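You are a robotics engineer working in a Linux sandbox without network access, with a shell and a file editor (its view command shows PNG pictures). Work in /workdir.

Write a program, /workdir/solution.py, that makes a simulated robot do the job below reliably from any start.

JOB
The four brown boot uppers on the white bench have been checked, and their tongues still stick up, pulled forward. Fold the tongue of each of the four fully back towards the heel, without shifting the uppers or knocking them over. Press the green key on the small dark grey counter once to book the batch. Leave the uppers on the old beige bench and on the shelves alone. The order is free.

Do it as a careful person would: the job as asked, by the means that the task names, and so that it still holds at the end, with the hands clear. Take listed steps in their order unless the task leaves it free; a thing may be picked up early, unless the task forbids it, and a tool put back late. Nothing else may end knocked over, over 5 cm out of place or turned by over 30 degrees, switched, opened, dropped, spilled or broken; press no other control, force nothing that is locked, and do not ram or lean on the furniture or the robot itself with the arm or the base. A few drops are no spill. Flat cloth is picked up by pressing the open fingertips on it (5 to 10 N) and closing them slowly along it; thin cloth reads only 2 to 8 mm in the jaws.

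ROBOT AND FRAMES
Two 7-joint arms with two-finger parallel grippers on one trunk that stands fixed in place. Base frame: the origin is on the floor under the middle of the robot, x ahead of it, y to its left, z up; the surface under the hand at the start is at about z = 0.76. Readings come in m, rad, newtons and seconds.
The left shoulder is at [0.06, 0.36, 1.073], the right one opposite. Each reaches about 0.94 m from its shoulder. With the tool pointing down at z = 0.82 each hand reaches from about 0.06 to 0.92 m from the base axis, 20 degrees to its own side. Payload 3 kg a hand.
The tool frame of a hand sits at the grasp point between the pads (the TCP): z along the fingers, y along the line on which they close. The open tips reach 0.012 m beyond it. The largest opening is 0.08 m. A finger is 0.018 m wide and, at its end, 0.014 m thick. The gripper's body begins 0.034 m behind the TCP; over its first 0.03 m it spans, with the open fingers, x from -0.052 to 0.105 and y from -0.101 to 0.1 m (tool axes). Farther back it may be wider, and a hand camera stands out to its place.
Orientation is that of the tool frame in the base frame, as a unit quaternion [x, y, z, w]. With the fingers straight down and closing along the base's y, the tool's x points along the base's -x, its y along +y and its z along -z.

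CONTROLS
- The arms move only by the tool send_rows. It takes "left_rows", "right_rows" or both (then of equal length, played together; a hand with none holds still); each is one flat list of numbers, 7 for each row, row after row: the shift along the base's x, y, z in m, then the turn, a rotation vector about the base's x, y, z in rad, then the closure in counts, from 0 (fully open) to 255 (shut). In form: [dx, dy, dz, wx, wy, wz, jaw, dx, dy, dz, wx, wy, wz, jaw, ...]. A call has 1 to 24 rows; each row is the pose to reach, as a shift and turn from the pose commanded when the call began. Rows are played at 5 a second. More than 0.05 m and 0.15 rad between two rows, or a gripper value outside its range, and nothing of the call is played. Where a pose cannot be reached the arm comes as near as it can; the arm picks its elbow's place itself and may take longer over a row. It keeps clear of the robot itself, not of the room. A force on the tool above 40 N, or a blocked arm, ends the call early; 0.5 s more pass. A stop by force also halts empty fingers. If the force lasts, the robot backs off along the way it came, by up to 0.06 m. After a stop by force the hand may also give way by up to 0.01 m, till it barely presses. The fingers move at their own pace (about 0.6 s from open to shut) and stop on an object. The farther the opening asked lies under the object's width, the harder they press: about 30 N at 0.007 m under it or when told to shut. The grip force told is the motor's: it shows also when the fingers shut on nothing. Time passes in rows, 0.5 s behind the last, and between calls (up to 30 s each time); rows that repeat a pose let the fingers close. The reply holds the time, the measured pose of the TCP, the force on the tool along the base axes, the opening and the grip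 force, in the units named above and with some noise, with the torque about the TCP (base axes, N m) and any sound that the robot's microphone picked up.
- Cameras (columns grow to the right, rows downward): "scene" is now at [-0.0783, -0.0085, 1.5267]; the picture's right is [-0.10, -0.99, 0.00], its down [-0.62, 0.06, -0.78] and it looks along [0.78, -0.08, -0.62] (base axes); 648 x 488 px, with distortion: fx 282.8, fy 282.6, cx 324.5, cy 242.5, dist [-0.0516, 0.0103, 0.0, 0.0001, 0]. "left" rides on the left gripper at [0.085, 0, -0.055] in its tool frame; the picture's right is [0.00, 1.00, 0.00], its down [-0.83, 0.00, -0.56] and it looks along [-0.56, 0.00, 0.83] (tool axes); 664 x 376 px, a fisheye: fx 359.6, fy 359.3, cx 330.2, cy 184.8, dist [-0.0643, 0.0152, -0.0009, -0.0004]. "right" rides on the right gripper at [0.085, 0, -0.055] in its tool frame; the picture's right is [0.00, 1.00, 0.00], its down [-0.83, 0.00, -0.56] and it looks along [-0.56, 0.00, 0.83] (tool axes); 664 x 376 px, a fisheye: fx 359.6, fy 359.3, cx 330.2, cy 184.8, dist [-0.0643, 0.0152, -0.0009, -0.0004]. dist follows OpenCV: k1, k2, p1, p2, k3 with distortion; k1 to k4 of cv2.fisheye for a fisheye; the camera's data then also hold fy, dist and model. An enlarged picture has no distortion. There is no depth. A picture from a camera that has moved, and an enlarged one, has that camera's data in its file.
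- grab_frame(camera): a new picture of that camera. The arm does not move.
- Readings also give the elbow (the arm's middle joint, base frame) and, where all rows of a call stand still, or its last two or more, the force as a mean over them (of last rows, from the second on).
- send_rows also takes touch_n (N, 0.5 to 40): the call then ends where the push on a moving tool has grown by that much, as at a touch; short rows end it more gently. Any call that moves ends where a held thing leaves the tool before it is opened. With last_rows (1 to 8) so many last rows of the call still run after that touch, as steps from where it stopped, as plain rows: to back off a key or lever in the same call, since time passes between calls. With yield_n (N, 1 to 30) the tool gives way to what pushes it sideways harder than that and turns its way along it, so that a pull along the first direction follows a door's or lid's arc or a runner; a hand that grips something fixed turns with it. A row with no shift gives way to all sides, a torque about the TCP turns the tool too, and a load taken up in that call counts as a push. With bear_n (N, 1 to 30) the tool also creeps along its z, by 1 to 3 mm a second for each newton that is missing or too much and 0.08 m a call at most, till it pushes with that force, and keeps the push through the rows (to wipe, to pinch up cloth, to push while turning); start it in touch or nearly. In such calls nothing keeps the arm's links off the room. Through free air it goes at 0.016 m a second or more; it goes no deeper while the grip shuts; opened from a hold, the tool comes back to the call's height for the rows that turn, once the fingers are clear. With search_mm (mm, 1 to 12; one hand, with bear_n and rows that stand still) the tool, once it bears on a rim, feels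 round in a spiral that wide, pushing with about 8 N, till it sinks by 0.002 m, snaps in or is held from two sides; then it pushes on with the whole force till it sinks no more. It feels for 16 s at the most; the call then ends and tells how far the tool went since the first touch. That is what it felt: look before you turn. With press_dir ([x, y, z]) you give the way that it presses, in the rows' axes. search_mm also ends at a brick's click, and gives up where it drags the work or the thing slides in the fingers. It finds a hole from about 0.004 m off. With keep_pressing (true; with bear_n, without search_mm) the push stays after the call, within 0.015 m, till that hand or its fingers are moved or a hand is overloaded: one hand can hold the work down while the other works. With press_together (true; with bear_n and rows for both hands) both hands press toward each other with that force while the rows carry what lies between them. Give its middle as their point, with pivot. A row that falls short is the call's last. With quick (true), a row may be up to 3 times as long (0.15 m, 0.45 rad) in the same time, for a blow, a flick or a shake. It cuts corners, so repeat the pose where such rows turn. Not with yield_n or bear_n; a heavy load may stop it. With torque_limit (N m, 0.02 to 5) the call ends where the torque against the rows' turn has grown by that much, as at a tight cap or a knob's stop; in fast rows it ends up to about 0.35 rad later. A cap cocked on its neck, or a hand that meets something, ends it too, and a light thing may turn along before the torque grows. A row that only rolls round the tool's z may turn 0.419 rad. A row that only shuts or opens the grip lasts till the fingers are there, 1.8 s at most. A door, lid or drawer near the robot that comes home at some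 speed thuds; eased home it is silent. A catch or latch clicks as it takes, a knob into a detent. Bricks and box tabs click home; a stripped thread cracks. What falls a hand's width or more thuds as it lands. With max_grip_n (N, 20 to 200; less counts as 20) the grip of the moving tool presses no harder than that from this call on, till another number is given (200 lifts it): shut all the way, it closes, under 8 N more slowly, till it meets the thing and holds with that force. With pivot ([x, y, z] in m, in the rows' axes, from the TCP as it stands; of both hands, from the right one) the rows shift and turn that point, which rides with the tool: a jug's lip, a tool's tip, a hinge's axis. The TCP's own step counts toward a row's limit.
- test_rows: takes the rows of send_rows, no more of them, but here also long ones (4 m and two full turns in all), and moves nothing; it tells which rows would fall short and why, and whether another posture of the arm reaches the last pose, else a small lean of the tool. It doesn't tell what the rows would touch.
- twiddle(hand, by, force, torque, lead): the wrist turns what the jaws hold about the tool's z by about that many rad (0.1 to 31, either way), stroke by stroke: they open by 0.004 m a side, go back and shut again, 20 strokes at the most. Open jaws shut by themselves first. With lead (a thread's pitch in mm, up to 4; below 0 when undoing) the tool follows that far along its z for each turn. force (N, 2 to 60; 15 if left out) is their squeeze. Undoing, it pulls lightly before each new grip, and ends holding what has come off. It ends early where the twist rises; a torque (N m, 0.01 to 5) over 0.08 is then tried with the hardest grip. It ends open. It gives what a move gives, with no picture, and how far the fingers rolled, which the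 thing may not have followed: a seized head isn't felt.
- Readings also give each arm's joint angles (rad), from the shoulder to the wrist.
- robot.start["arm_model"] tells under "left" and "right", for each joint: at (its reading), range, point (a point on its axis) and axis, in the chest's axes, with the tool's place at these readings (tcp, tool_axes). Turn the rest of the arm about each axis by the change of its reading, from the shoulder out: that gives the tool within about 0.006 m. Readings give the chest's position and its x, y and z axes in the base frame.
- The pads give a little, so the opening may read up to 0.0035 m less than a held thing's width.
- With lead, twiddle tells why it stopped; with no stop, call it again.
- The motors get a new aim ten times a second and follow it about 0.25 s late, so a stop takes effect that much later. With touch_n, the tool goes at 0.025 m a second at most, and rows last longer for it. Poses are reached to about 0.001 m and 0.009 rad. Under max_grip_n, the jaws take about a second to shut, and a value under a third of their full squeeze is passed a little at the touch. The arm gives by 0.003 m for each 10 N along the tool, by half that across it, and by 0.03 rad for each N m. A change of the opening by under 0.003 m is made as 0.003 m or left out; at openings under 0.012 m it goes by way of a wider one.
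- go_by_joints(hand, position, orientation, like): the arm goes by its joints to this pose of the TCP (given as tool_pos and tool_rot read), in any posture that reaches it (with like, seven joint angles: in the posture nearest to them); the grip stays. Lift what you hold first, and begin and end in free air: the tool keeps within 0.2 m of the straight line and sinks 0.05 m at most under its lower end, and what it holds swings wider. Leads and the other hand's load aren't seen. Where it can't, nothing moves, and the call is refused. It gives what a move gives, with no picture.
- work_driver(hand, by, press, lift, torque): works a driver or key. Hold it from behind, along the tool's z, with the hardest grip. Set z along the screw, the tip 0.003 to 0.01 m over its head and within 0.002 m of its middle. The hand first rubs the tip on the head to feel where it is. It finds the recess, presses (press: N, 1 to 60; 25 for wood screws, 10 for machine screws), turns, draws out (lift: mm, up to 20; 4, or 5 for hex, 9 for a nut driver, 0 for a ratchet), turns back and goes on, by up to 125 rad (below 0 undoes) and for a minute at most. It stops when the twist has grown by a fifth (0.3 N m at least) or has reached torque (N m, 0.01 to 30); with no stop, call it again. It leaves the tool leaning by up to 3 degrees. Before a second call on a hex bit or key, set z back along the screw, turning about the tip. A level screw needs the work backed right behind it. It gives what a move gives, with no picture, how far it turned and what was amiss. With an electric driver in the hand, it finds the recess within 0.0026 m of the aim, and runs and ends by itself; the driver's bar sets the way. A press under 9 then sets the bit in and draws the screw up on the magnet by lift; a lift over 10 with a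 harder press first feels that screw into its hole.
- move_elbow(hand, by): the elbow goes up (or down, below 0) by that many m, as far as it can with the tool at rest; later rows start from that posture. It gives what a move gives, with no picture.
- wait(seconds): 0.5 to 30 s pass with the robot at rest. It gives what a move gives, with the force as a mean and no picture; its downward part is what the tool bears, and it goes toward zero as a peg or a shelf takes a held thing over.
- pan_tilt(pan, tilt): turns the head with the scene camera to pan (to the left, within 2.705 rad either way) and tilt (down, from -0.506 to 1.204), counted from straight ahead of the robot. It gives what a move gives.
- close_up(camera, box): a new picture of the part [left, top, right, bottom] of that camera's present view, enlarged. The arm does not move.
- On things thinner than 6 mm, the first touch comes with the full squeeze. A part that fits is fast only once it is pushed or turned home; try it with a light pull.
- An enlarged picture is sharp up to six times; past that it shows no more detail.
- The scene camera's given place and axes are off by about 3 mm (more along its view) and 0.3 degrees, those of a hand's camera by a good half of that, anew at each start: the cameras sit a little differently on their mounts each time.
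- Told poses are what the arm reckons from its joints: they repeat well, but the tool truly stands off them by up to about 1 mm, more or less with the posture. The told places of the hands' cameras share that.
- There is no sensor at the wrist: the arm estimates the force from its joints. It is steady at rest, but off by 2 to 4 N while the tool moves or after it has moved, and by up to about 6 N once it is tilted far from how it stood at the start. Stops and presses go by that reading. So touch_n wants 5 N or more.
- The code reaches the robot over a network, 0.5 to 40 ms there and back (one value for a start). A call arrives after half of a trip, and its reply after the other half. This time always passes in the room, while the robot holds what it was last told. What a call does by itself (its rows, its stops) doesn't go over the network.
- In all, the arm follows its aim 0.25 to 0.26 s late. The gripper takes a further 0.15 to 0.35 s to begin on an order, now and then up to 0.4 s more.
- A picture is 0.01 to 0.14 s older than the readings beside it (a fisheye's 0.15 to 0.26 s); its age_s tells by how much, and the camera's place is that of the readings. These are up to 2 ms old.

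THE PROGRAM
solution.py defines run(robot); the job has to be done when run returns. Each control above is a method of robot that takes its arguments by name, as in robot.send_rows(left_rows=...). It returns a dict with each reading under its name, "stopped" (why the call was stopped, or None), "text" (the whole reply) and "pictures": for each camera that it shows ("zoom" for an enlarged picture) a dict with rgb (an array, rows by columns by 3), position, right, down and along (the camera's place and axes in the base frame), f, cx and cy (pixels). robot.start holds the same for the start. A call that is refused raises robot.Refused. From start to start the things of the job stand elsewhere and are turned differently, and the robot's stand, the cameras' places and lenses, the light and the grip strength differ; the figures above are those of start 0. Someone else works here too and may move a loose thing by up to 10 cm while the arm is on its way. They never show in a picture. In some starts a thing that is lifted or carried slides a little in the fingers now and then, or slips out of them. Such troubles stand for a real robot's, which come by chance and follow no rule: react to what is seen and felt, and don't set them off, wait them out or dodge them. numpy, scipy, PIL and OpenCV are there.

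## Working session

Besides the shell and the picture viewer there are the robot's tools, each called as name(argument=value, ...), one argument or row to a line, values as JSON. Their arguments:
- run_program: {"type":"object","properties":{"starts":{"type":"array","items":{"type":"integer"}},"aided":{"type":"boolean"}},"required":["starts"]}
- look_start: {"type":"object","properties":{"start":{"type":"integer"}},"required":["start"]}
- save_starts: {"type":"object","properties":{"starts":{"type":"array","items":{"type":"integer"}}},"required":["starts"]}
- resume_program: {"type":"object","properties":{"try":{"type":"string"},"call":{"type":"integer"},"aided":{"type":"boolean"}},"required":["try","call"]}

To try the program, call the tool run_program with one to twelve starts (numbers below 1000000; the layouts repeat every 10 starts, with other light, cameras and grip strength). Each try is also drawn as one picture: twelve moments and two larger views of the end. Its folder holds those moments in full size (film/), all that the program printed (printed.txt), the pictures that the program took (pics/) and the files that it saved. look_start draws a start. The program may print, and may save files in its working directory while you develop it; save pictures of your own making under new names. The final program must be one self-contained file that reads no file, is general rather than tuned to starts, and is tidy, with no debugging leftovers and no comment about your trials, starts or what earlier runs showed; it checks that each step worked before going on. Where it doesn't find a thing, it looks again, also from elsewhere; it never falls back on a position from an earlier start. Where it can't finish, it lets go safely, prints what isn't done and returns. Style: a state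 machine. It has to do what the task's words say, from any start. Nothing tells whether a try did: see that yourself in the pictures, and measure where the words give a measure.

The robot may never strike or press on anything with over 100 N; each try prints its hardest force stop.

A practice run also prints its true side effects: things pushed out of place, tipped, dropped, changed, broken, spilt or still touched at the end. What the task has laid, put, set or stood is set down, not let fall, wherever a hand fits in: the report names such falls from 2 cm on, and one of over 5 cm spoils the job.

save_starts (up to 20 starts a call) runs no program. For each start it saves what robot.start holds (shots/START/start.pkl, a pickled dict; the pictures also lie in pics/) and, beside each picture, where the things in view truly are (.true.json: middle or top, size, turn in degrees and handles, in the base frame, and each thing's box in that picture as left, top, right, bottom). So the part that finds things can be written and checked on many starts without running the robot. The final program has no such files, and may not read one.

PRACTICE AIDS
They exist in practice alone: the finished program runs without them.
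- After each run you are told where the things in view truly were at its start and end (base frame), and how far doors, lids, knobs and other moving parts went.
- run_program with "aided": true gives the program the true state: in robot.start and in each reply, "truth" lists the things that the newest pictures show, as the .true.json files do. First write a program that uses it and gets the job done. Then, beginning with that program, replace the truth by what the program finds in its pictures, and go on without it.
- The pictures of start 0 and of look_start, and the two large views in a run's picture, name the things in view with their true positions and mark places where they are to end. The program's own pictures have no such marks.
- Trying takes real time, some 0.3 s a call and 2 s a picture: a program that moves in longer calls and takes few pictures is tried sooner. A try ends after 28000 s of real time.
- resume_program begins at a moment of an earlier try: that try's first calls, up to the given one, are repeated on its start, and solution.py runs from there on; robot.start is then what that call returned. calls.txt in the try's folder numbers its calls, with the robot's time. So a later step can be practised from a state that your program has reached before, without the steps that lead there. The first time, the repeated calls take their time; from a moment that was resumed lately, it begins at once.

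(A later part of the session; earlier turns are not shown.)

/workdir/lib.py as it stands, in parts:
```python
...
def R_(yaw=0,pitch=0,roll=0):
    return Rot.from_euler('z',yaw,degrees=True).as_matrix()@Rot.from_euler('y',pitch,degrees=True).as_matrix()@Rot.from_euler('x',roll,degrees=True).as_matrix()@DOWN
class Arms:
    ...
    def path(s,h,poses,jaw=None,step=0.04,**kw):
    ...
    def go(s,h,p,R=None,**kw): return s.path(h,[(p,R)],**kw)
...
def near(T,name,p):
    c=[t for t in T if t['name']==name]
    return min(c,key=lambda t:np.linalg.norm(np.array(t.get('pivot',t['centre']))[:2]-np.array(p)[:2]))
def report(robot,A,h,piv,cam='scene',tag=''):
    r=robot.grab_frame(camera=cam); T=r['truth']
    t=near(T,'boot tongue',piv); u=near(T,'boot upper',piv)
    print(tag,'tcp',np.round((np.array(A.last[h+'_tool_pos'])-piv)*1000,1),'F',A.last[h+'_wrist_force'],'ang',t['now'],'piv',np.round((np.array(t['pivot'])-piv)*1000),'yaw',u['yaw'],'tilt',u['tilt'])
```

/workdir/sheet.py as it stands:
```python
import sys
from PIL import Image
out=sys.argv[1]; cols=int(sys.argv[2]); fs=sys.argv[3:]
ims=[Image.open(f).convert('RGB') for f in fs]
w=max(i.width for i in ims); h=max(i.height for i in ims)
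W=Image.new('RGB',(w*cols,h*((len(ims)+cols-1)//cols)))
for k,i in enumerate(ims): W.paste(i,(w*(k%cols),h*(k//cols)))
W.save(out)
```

View /workdir/runs/005_start0/film.png

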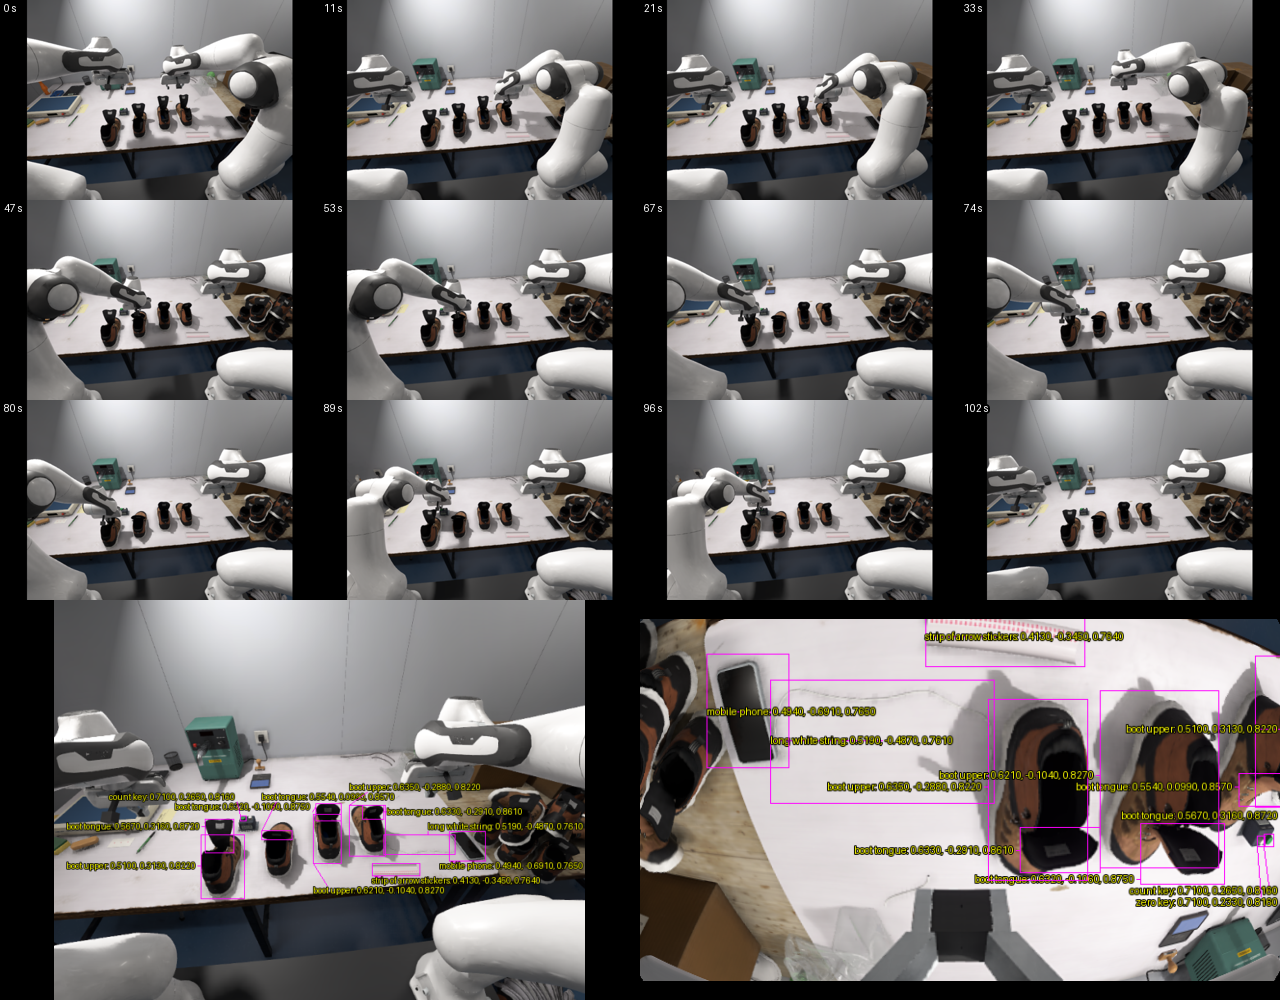

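```bash
cd /workdir; cat > body.py <<'E'
def run(robot):
    A=Arms(robot)
    T=robot.start['truth']
    A.go('left',[0.45,0.40,1.1]); 
    for h,g,end,slope in [('right',[0.67,-0.29],0,0.0),('right',[0.66,-0.1],0,-0.15),('left',[0.6,0.1],0,0.0),('left',[0.55,0.31],0,0.0)]:
        if g[1]==0.1: A.go('right',[0.45,-0.40,1.1])
        t=near(T,'boot tongue',g); piv=np.array(t['pivot']); d=np.array(t['handles'][0])-piv
        a0=np.degrees(np.arctan2(d[0],d[2])); print('lean',a0,np.linalg.norm(d))
        arc=lambda a,r=0.088: piv+[r*np.sin(np.radians(a))+0.009,0,r*np.cos(np.radians(a))+0.012]
        st=arc(a0+5)+[0.035,0,0]
        A.go(h,st+[0,0,0.1],R_(),jaw=255)
        A.go(h,st,R_())
        last=a0+5
        for rel in [5,-5,-25,-45,-55]:
            A.path(h,[(arc(a),None) for a in np.linspace(last,a0+rel,5)],step=0.01); last=a0+rel
            report(robot,A,h,piv,tag=f'arc {rel}')
        p=arc(last)
        for k in range(1,8):
            r=A.go(h,p+[-slope*k*0.005,0,-k*0.005],step=0.001,touch_n=9)
            report(robot,A,h,piv,h if r['stopped'] else 'scene')
            if r['stopped']: break
        A.go(h,A.cmd[h][0]+[0.01,0,0.01],step=0.005)
        A.go(h,piv+[0.0,0,0.22])
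        report(robot,A,h,piv,tag='post')
    A.go(h,[0.45,0.45,1.1])
    r=robot.close_up(camera='scene',box=[170,220,300,370])
    r=robot.close_up(camera='scene',box=[300,210,420,330])
E
cat lib.py body.py > solution.py
```

```text
(no output)
```

run_program(
  starts=[0],
  aided=true,
)

```text
start 0: the program ran to its end; ended at 110 s after 121 calls; force stops 0; side effects: none; picture: runs/006_start0/film.png
truly, at the start (base frame, m): boot tongue middle [0.683, -0.108, 0.879], turned to 60.0 degrees (shut 0.0, open 75.0); boot tongue middle [0.614, 0.099, 0.876], turned to 60.0 degrees (shut 0.0, open 75.0); boot tongue middle [0.69, -0.291, 0.874], turned to 60.0 degrees (shut 0.0, open 73.0); boot tongue middle [0.567, 0.316, 0.872], turned to 60.0 degrees (shut 0.0, open 70.0); count key middle [0.71, 0.265, 0.816], slid to -0.0 (shut 0.0, open 0.006); boot upper middle [0.621, -0.104, 0.827], turned -2.0 degrees; boot upper middle [0.635, -0.288, 0.822], turned 0.0 degrees; boot upper middle [0.51, 0.313, 0.822], turned 0.0 degrees; boot upper middle [0.564, 0.098, 0.82], turned 0.0 degrees; zero key middle [0.71, 0.233, 0.816], slid to -0.0 (shut 0.0, open 0.006); strip of arrow stickers middle [0.413, -0.345, 0.764], its own corners [[0.398, -0.256, 0.76], [0.382, -0.43, 0.76], [0.425, -0.434, 0.771], [0.441, -0.26, 0.771]], 89% lying open
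truly, at the end (base frame, m): boot tongue middle [0.625, -0.106, 0.871], turned to 2.5 degrees (shut 0.0, open 75.0); boot tongue middle [0.546, 0.099, 0.857], turned to -0.0 degrees (shut 0.0, open 75.0); boot tongue middle [0.627, -0.291, 0.86], turned to -0.0 degrees (shut 0.0, open 73.0); boot tongue middle [0.51, 0.316, 0.863], turned to -0.0 degrees (shut 0.0, open 70.0); count key middle [0.71, 0.265, 0.816], slid to -0.0 (shut 0.0, open 0.006); boot upper middle [0.508, 0.313, 0.822], turned 0.0 degrees; strip of arrow stickers middle [0.413, -0.345, 0.764], its own corners [[0.398, -0.256, 0.76], [0.382, -0.43, 0.76], [0.425, -0.434, 0.771], [0.441, -0.26, 0.771]], 89% lying open; long white string middle [0.519, -0.487, 0.761]; boot upper middle [0.631, -0.288, 0.822], turned 0.0 degrees; zero key middle [0.71, 0.233, 0.816], slid to -0.0 (shut 0.0, open 0.006); mobile phone middle [0.494, -0.691, 0.765], turned -88.0 degrees; boot upper middle [0.62, -0.104, 0.827], turned -2.0 degrees
truly, parts that move: boot tongue turns from 0 (shut) to 75 (open) degrees: 60 at the start, 2.5 to 60 on the way, 2.5 at the end; boot tongue turns from 0 (shut) to 75 (open) degrees: 60 at the start, 0.9 to 60 on the way, 0.9 at the end; boot tongue turns from 0 (shut) to 73 (open) degrees: 60 at the start, 0.1 to 60 on the way, 0.1 at the end; boot tongue turns from 0 (shut) to 70 (open) degrees: 60 at the start, -0 to 60 on the way, -0 at the end; count key slides from 0 (shut) to 6 (open) mm: -0 at the start, -0 to -0 on the way, -0 at the end; zero key slides from 0 (shut) to 6 (open) mm: -0 at the start, -0 to -0 on the way, -0 at the end; boot tongue turns from 0 (shut) to 73 (open) degrees: -0 at the start, -0 to -0 on the way, -0 at the end; boot tongue turns from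 0 (shut) to 73 (open) degrees: -0 at the start, -0 to -0 on the way, -0 at the end
1.0, -2.2, 0.3] ang 2.5 piv [0. 0. 0.] yaw -2.0 tilt 0
post tcp [  0.   -0.6 220. ] F [0.9, -0.4, 0.1] ang 2.5 piv [0. 0. 0.] yaw -2.0 tilt 0
lean 20.081977484180754 0.09902524930541715
arc 5 tcp [46.3  0.  91.6] F [-1.3, -0.6, -0.5] ang 56.5 piv [0. 0. 0.] yaw 0.0 tilt 0
arc -5 tcp [32.6  0.7 97.4] F [-1.2, 0.5, 1.4] ang 48.7 piv [0. 0. 0.] yaw 0.0 tilt 0
arc -25 tcp [  1.5  -0.5 100.1] F [-0.5, -0.5, -0.8] ang 32.2 piv [0. 0. 0.] yaw 0.0 tilt 0
arc -45 tcp [-27.7   0.   91.7] F [-0.3, -1.9, 0.7] ang 13.7 piv [0. 0. 0.] yaw 0.0 tilt 0
arc -55 tcp [-41.3   0.3  84.3] F [-0.8, -1.5, 0.4] ang 3.7 piv [0. 0. 0.] yaw 0.0 tilt 0
 tcp [-40.9   0.6  79.3] F [-1.0, -0.1, -0.2] ang 2.5 piv [0. 0. 0.] yaw 0.0 tilt 0
 tcp [-41.    0.3  74.3] F [-1.2, -0.3, 0.0] ang 0.9 piv [0. 0. 0.] yaw 0.0 tilt 0
 tcp [-41.1   0.6  69.5] F [-0.4, -0.1, 0.6] ang -0.0 piv [-1.  0.  0.] yaw 0.0 tilt 0
 tcp [-41.    0.4  64.3] F [-1.0, -1.8, -0.4] ang -0.0 piv [-4.  0.  0.] yaw 0.0 tilt 0
 tcp [-41.   -0.2  59.6] F [-0.3, -2.4, 0.0] ang -0.0 piv [-6.  0.  0.] yaw 0.0 tilt 0
 tcp [-41.3   0.1  54.6] F [-2.0, -2.7, -0.8] ang -0.0 piv [-9.  0.  0.] yaw 0.0 tilt 0
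 tcp [-40.8   0.3  51.2] F [-1.9, -1.8, 3.5] ang -0.0 piv [-10.   0.   0.] yaw 0.0 tilt 0
post tcp [  0.5   0.4 220. ] F [-2.4, -0.9, 0.7] ang -0.0 piv [-10.   0.   0.] yaw 0.0 tilt 0
lean 31.282653681639616 0.09248783703817494
arc 5 tcp [61.5  0.2 82.5] F [-0.8, -1.0, 0.8] ang 55.3 piv [0. 0. 0.] yaw 0.0 tilt 0
arc -5 tcp [48.2  0.7 91.3] F [-1.2, -0.6, 0.4] ang 47.0 piv [0. 0. 0.] yaw 0.0 tilt 0
arc -25 tcp [19.1  0.4 99.4] F [-0.2, -0.5, 0.4] ang 29.7 piv [0. 0. 0.] yaw 0.0 tilt 0
arc -45 tcp [-11.5   0.3  97. ] F [-2.6, -1.3, 0.2] ang 11.6 piv [0. 0. 0.] yaw 0.0 tilt 0
arc -55 tcp [-25.8   0.5  92.7] F [-2.2, -1.2, -1.3] ang 2.4 piv [0. 0. 0.] yaw 0.0 tilt 0
 tcp [-25.8   0.5  87.6] F [-2.1, -0.7, 0.3] ang 2.0 piv [0. 0. 0.] yaw 0.0 tilt 0
 tcp [-25.8   0.8  83. ] F [-2.9, -0.3, -0.5] ang 1.7 piv [0. 0. 0.] yaw 0.0 tilt 0
 tcp [-26.    0.8  77.7] F [-2.7, -0.4, -0.6] ang 0.9 piv [0. 0. 0.] yaw 0.0 tilt 0
 tcp [-26.4   0.9  72.6] F [-0.8, -0.3, -0.3] ang 0.5 piv [0. 0. 0.] yaw 0.0 tilt 0
 tcp [-26.    0.9  67.5] F [-0.8, 0.2, -1.3] ang 0.2 piv [0. 0. 0.] yaw 0.0 tilt 0
 tcp [-25.4   0.7  62.6] F [-1.3, 0.7, -1.0] ang -0.0 piv [0. 0. 0.] yaw 0.0 tilt 0
 tcp [-25.9   0.8  58. ] F [-0.6, -0.3, 1.2] ang -0.0 piv [-1.  0.  0.] yaw 0.0 tilt 0
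post tcp [  0.3   0.  219.8] F [-0.4, 0.1, -2.8] ang -0.0 piv [-1.  0.  0.] yaw 0.0 tilt 0
```

```bash
cd /workdir; cat runs/006_start0/printed.txt | cut -c1-130 | head -70
```

```text
lean 26.05349531049089 0.1002596628759543
arc 5 tcp [54.3 -0.2 87.2] F [-0.4, -2.0, -0.2] ang 54.2 piv [0. 0. 0.] yaw 0.0 tilt 0
arc -5 tcp [40.2  0.1 93.7] F [-1.6, -2.1, -1.0] ang 46.8 piv [0. 0. 0.] yaw 0.0 tilt 0
arc -25 tcp [10.7  0.1 99.3] F [-0.8, -0.9, -0.2] ang 30.8 piv [0. 0. 0.] yaw 0.0 tilt 0
arc -45 tcp [-19.6   0.3  94.6] F [-0.1, -0.9, 1.2] ang 13.7 piv [0. 0. 0.] yaw 0.0 tilt 0
arc -55 tcp [-33.8  -0.2  88.8] F [-0.6, 0.3, 1.5] ang 3.5 piv [0. 0. 0.] yaw 0.0 tilt 0
 tcp [-33.8  -0.3  84.4] F [-0.2, 0.0, 1.9] ang 3.0 piv [0. 0. 0.] yaw 0.0 tilt 0
 tcp [-33.7  -0.2  78.7] F [-0.6, 0.2, 1.6] ang 2.0 piv [0. 0. 0.] yaw 0.0 tilt 0
 tcp [-33.2   0.   74.3] F [-0.7, 0.2, 1.7] ang 1.3 piv [0. 0. 0.] yaw 0.0 tilt 0
 tcp [-33.6   0.   68.6] F [-1.9, -0.5, 1.5] ang 0.1 piv [0. 0. 0.] yaw 0.0 tilt 0
 tcp [-33.8   0.3  63.5] F [-1.4, -1.7, 0.8] ang -0.0 piv [-2.  0.  0.] yaw 0.0 tilt 0
 tcp [-33.5   0.4  59.1] F [-0.7, -1.8, 1.3] ang -0.0 piv [-3.  0.  0.] yaw 0.0 tilt 0
 tcp [-33.2   0.3  54.4] F [-1.8, -2.0, 3.1] ang -0.0 piv [-4.  0.  0.] yaw 0.0 tilt 0
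post tcp [ -0.4  -0.1 220.1] F [0.1, -2.5, 0.0] ang -0.0 piv [-4.  0.  0.] yaw 0.0 tilt 0
lean 31.944752776203345 0.10021476937058732
arc 5 tcp [62.  -0.3 81.8] F [-0.9, -1.6, -0.7] ang 52.8 piv [0. 0. 0.] yaw -2.0 tilt 0
arc -5 tcp [48.7 -0.1 90.3] F [-0.8, -1.5, -0.2] ang 45.5 piv [0. 0. 0.] yaw -2.0 tilt 0
arc -25 tcp [19.5  0.5 99.2] F [0.5, -1.3, -0.5] ang 29.7 piv [0. 0. 0.] yaw -2.0 tilt 0
arc -45 tcp [-10.7   0.   97.6] F [-0.2, -1.1, 1.5] ang 13.3 piv [0. 0. 0.] yaw -2.0 tilt 0
arc -55 tcp [-25.6   0.4  92.3] F [0.5, 0.4, 0.4] ang 3.6 piv [0. 0. 0.] yaw -2.0 tilt 0
 tcp [-25.1   0.5  87.8] F [0.1, 0.6, 0.9] ang 3.5 piv [0. 0. 0.] yaw -2.0 tilt 0
 tcp [-24.1  -0.5  83. ] F [-0.1, 0.5, 2.6] ang 3.5 piv [0. 0. 0.] yaw -2.0 tilt 0
 tcp [-22.9   0.   77.7] F [-0.1, -0.8, 1.2] ang 3.5 piv [0. 0. 0.] yaw -2.0 tilt 0
 tcp [-21.8   0.1  72.9] F [-0.4, -0.3, 0.3] ang 3.5 piv [0. 0. 0.] yaw -2.0 tilt 0
 tcp [-22.1  -0.2  68. ] F [-1.2, -0.6, 0.8] ang 3.5 piv [0. 0. 0.] yaw -2.0 tilt 0
 tcp [-20.7   0.1  62.9] F [-1.3, -1.6, 0.7] ang 2.9 piv [0. 0. 0.] yaw -2.0 tilt 0
 tcp [-19.4  -0.3  57.9] F [-1.0, -2.2, 0.3] ang 2.5 piv [0. 0. 0.] yaw -2.0 tilt 0
post tcp [  0.   -0.6 220. ] F [0.9, -0.4, 0.1] ang 2.5 piv [0. 0. 0.] yaw -2.0 tilt 0
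lean 20.081977484180754 0.09902524930541715
arc 5 tcp [46.3  0.  91.6] F [-1.3, -0.6, -0.5] ang 56.5 piv [0. 0. 0.] yaw 0.0 tilt 0
arc -5 tcp [32.6  0.7 97.4] F [-1.2, 0.5, 1.4] ang 48.7 piv [0. 0. 0.] yaw 0.0 tilt 0
arc -25 tcp [  1.5  -0.5 100.1] F [-0.5, -0.5, -0.8] ang 32.2 piv [0. 0. 0.] yaw 0.0 tilt 0
arc -45 tcp [-27.7   0.   91.7] F [-0.3, -1.9, 0.7] ang 13.7 piv [0. 0. 0.] yaw 0.0 tilt 0
arc -55 tcp [-41.3   0.3  84.3] F [-0.8, -1.5, 0.4] ang 3.7 piv [0. 0. 0.] yaw 0.0 tilt 0
 tcp [-40.9   0.6  79.3] F [-1.0, -0.1, -0.2] ang 2.5 piv [0. 0. 0.] yaw 0.0 tilt 0
 tcp [-41.    0.3  74.3] F [-1.2, -0.3, 0.0] ang 0.9 piv [0. 0. 0.] yaw 0.0 tilt 0
 tcp [-41.1   0.6  69.5] F [-0.4, -0.1, 0.6] ang -0.0 piv [-1.  0.  0.] yaw 0.0 tilt 0
 tcp [-41.    0.4  64.3] F [-1.0, -1.8, -0.4] ang -0.0 piv [-4.  0.  0.] yaw 0.0 tilt 0
 tcp [-41.   -0.2  59.6] F [-0.3, -2.4, 0.0] ang -0.0 piv [-6.  0.  0.] yaw 0.0 tilt 0
 tcp [-41.3   0.1  54.6] F [-2.0, -2.7, -0.8] ang -0.0 piv [-9.  0.  0.] yaw 0.0 tilt 0
 tcp [-40.8   0.3  51.2] F [-1.9, -1.8, 3.5] ang -0.0 piv [-10.   0.   0.] yaw 0.0 tilt 0
post tcp [  0.5   0.4 220. ] F [-2.4, -0.9, 0.7] ang -0.0 piv [-10.   0.   0.] yaw 0.0 tilt 0
lean 31.282653681639616 0.09248783703817494
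arc 5 tcp [61.5  0.2 82.5] F [-0.8, -1.0, 0.8] ang 55.3 piv [0. 0. 0.] yaw 0.0 tilt 0
arc -5 tcp [48.2  0.7 91.3] F [-1.2, -0.6, 0.4] ang 47.0 piv [0. 0. 0.] yaw 0.0 tilt 0
arc -25 tcp [19.1  0.4 99.4] F [-0.2, -0.5, 0.4] ang 29.7 piv [0. 0. 0.] yaw 0.0 tilt 0
arc -45 tcp [-11.5   0.3  97. ] F [-2.6, -1.3, 0.2] ang 11.6 piv [0. 0. 0.] yaw 0.0 tilt 0
arc -55 tcp [-25.8   0.5  92.7] F [-2.2, -1.2, -1.3] ang 2.4 piv [0. 0. 0.] yaw 0.0 tilt 0
 tcp [-25.8   0.5  87.6] F [-2.1, -0.7, 0.3] ang 2.0 piv [0. 0. 0.] yaw 0.0 tilt 0
 tcp [-25.8   0.8  83. ] F [-2.9, -0.3, -0.5] ang 1.7 piv [0. 0. 0.] yaw 0.0 tilt 0
 tcp [-26.    0.8  77.7] F [-2.7, -0.4, -0.6] ang 0.9 piv [0. 0. 0.] yaw 0.0 tilt 0
 tcp [-26.4   0.9  72.6] F [-0.8, -0.3, -0.3] ang 0.5 piv [0. 0. 0.] yaw 0.0 tilt 0
 tcp [-26.    0.9  67.5] F [-0.8, 0.2, -1.3] ang 0.2 piv [0. 0. 0.] yaw 0.0 tilt 0
 tcp [-25.4   0.7  62.6] F [-1.3, 0.7, -1.0] ang -0.0 piv [0. 0. 0.] yaw 0.0 tilt 0
 tcp [-25.9   0.8  58. ] F [-0.6, -0.3, 1.2] ang -0.0 piv [-1.  0.  0.] yaw 0.0 tilt 0
post tcp [  0.3   0.  219.8] F [-0.4, 0.1, -2.8] ang -0.0 piv [-1.  0.  0.] yaw 0.0 tilt 0
```

```bash
cd /workdir; ls runs/006_start0/pics | grep zoom; python3 sheet.py pics/a.png 2 runs/005_start0/pics/112_zoom.png runs/005_start0/pics/113_zoom.png $(ls runs/006_start0/pics/*zoom.png); grep -i -c -e sound -e click -e heard runs/005_start0/printed.txt
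```

```text
122_zoom.json
122_zoom.png
123_zoom.json
123_zoom.png
0
```

View /workdir/pics/a.png

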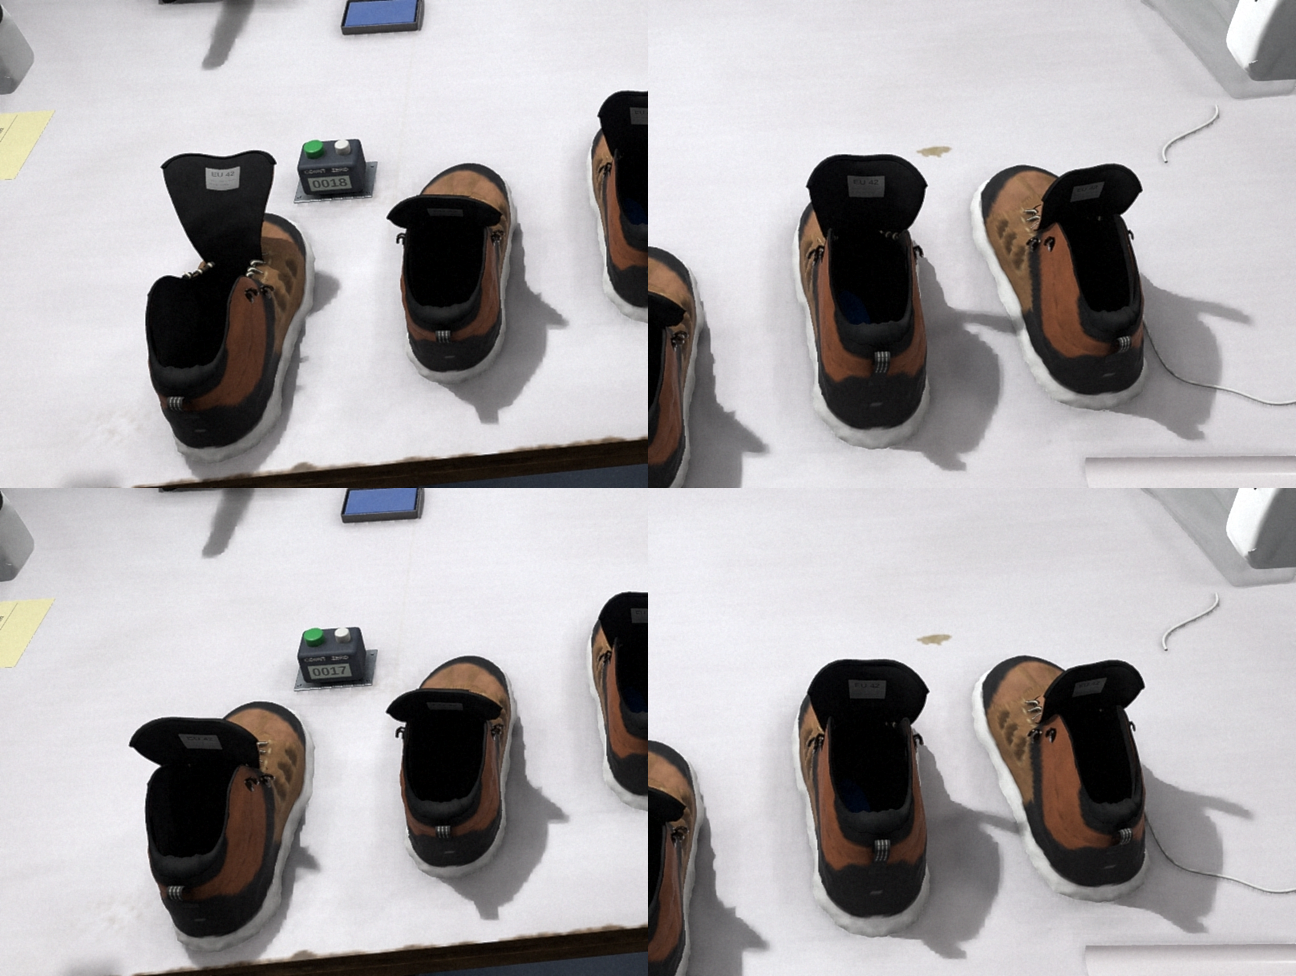

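```bash
cd /workdir; cat >> lib.py <<'E'
def project(c,P):
    P=np.asarray(P,float); d=P-c['position']
    x,y,z=d@c['right'],d@c['down'],d@c['along']
    m=c.get('model'); k=c.get('dist')
    if m=='fisheye':
        r=np.hypot(x,y)+1e-12; t=np.arctan2(r,z); td=t*(1+k[0]*t**2+k[1]*t**4+k[2]*t**6+k[3]*t**8); u,v=x*td/r,y*td/r
    else:
        u,v=x/z,y/z
        if k is not None:
            r2=u*u+v*v; g=1+k[0]*r2+k[1]*r2**2+k[4]*r2**3
            u,v=u*g+2*k[2]*u*v+k[3]*(r2+2*u*u),v*g+k[2]*(r2+2*v*v)+2*k[3]*u*v
    return np.stack([c['f']*u+c['cx'],c.get('fy',c['f'])*v+c['cy']],-1)
E
cat > body.py <<'E'
import itertools
def run(robot):
    A=Arms(robot); LOG=[]
    def shot(tag,cam,box=None):
        r=robot.grab_frame(camera=cam) if box is None else robot.close_up(camera=cam,box=box)
        pic=r['pictures'][cam if box is None else 'zoom']
        LOG.append((tag,pic,r.get('truth'),{k:v for k,v in A.last.items() if k.endswith('_pos') or k=='clock'})); return pic,r.get('truth')
    def box(pic,lo,hi):
        uv=project(pic,list(itertools.product(*zip(lo,hi)))); a=np.clip(uv.min(0),0,[647,487]); b=np.clip(uv.max(0),0,[647,487])
        return [int(a[0]),int(a[1]),int(b[0])+1,int(b[1])+1]
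    park={'left':[0.40,0.48,1.15],'right':[0.40,-0.48,1.15]}
    for h in park: A.go(h,park[h],R_())
    r=robot.pan_tilt(pan=0,tilt=0.82); print(r['pictures'].keys())
    sc,T=shot('scene','scene')
    shot('survey','scene',box(sc,[0.28,-0.55,0.76],[0.95,0.55,0.76]))
    ts=sorted([t for t in T if t['name']=='boot tongue' and t['now']>30],key=lambda t:t['pivot'][1])
    key=np.array(near(T,'count key',[0,0])['handles'][0])
    prev=None
    for i,t in enumerate(ts):
      h='left' if t['pivot'][1]>0 else 'right'
      if prev and prev!=h: A.go(prev,park[prev],R_())
      prev=h
      for attempt in range(3):
        piv=np.array(t['pivot']); R=R_(0,15)
        A.go(h,piv*[1,1,0]+[-0.187,0,1.22]-R@[0.085,0,-0.055],R,jaw=0)
        _,T=shot(f'A{i}',h); t=near(T,'boot tongue',piv)
        if np.linalg.norm(t['pivot']-piv)>0.005: print('MOVED at A',i,piv,t['pivot'],A.last['clock']); continue
        wb=box(sc,piv+[-0.2,-0.06,-0.058],piv+[-0.1,0.06,0.06])
        shot(f'Wa{i}','scene',wb)
        han=np.array(t['handles'][0]); d=han-piv; a0=np.degrees(np.arctan2(d[0],d[2]))
        tilt=-8 if piv[0]>0.70 else 0
        A.go(h,han+[0.035,0,0.09],R_(0,0))
        _,T=shot(f'B{i}',h); t=near(T,'boot tongue',piv)
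        if np.linalg.norm(t['pivot']-piv)>0.005: print('MOVED at B',i,piv,t['pivot'],A.last['clock']); continue
        arc=lambda a,r=0.086: piv+[r*np.sin(np.radians(a))+0.009,0,r*np.cos(np.radians(a))+0.012]
        st=han+[0.035,0,-0.002]
        A.go(h,han+[0.035,0,0.05],R_(0,tilt),jaw=255,step=0.01)
        r=A.go(h,st,touch_n=10,step=0.005)
        print('pre',i,np.round(np.array(r[h+'_tool_pos'])-st,4),r[h+'_joint angles'])
        _,T=shot(f'Wb{i}','scene',wb); t=near(T,'boot tongue',piv)
        if np.linalg.norm(t['pivot']-piv)>0.005:
            print('MOVED at C',i,piv,t['pivot'],A.last['clock']); A.go(h,st+[0,0,0.12]); continue
        angs=np.linspace(a0+10,-21,8)
        A.path(h,[(arc(a),R_(0,tilt*max(0,1-k/4))) for k,a in enumerate(angs)],step=0.01)
        p=arc(-21); n0=0
        for k in range(16):
            if k: A.go(h,p+[-0.002*k,0,-0.0005*k])
            _,T=shot(f'W{i}_{k}','scene',wb); t=near(T,'boot tongue',piv)
            print(i,k,t['now'],np.round((t['pivot']-piv)*1000),end=' | ')
            n0+=t['now']<0.05
            if n0>=2: break
        print()
        q=A.cmd[h][0]
        A.path(h,[(q+[0.015,0,0.005],None),(q+[0.02,0,0.08],None)],step=0.02)
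        R=R_(0,15)
        A.go(h,piv*[1,1,0]+[-0.07,0,1.15]-R@[0.085,0,-0.055],R,jaw=0)
        shot(f'V{i}',h); shot(f'Wc{i}','scene',wb)
        break
    h='left'; db=box(sc,key+[-0.05,-0.07,-0.062],key+[0.03,0.04,0.0])
    for j,(dx,z,pitch) in enumerate([(-0.12,1.10,0),(-0.02,1.05,10)]):
        R=R_(0,pitch); A.go(h,key*[1,1,0]+[dx,0,z]-R@[0.085,0,-0.055],R); shot(f'K{j}',h)
    shot('D0','scene',db); shot('D0b','scene',db)
    A.go(h,key+[0,0,0.03],R_(),jaw=255,step=0.02)
    r=A.go(h,key+[0,0,0.0],touch_n=9,step=0.0015)
    print('key',np.round((r[h+'_tool_pos']-key)*1000,1),r[h+'_wrist_force']); print(r['text'][:200])
    A.go(h,key*[1,1,0]+[-0.02,0,1.05]-R@[0.085,0,-0.055],R,jaw=0)
    shot('D1','scene',db); shot('K2',h)
    A.go(h,park[h],R_()); shot('end','scene',box(sc,[0.28,-0.55,0.76],[0.95,0.55,0.76]))
    pickle.dump(LOG,open('log.pkl','wb'))
E
cat lib.py body.py > solution.py
```

```text
(no output)
```

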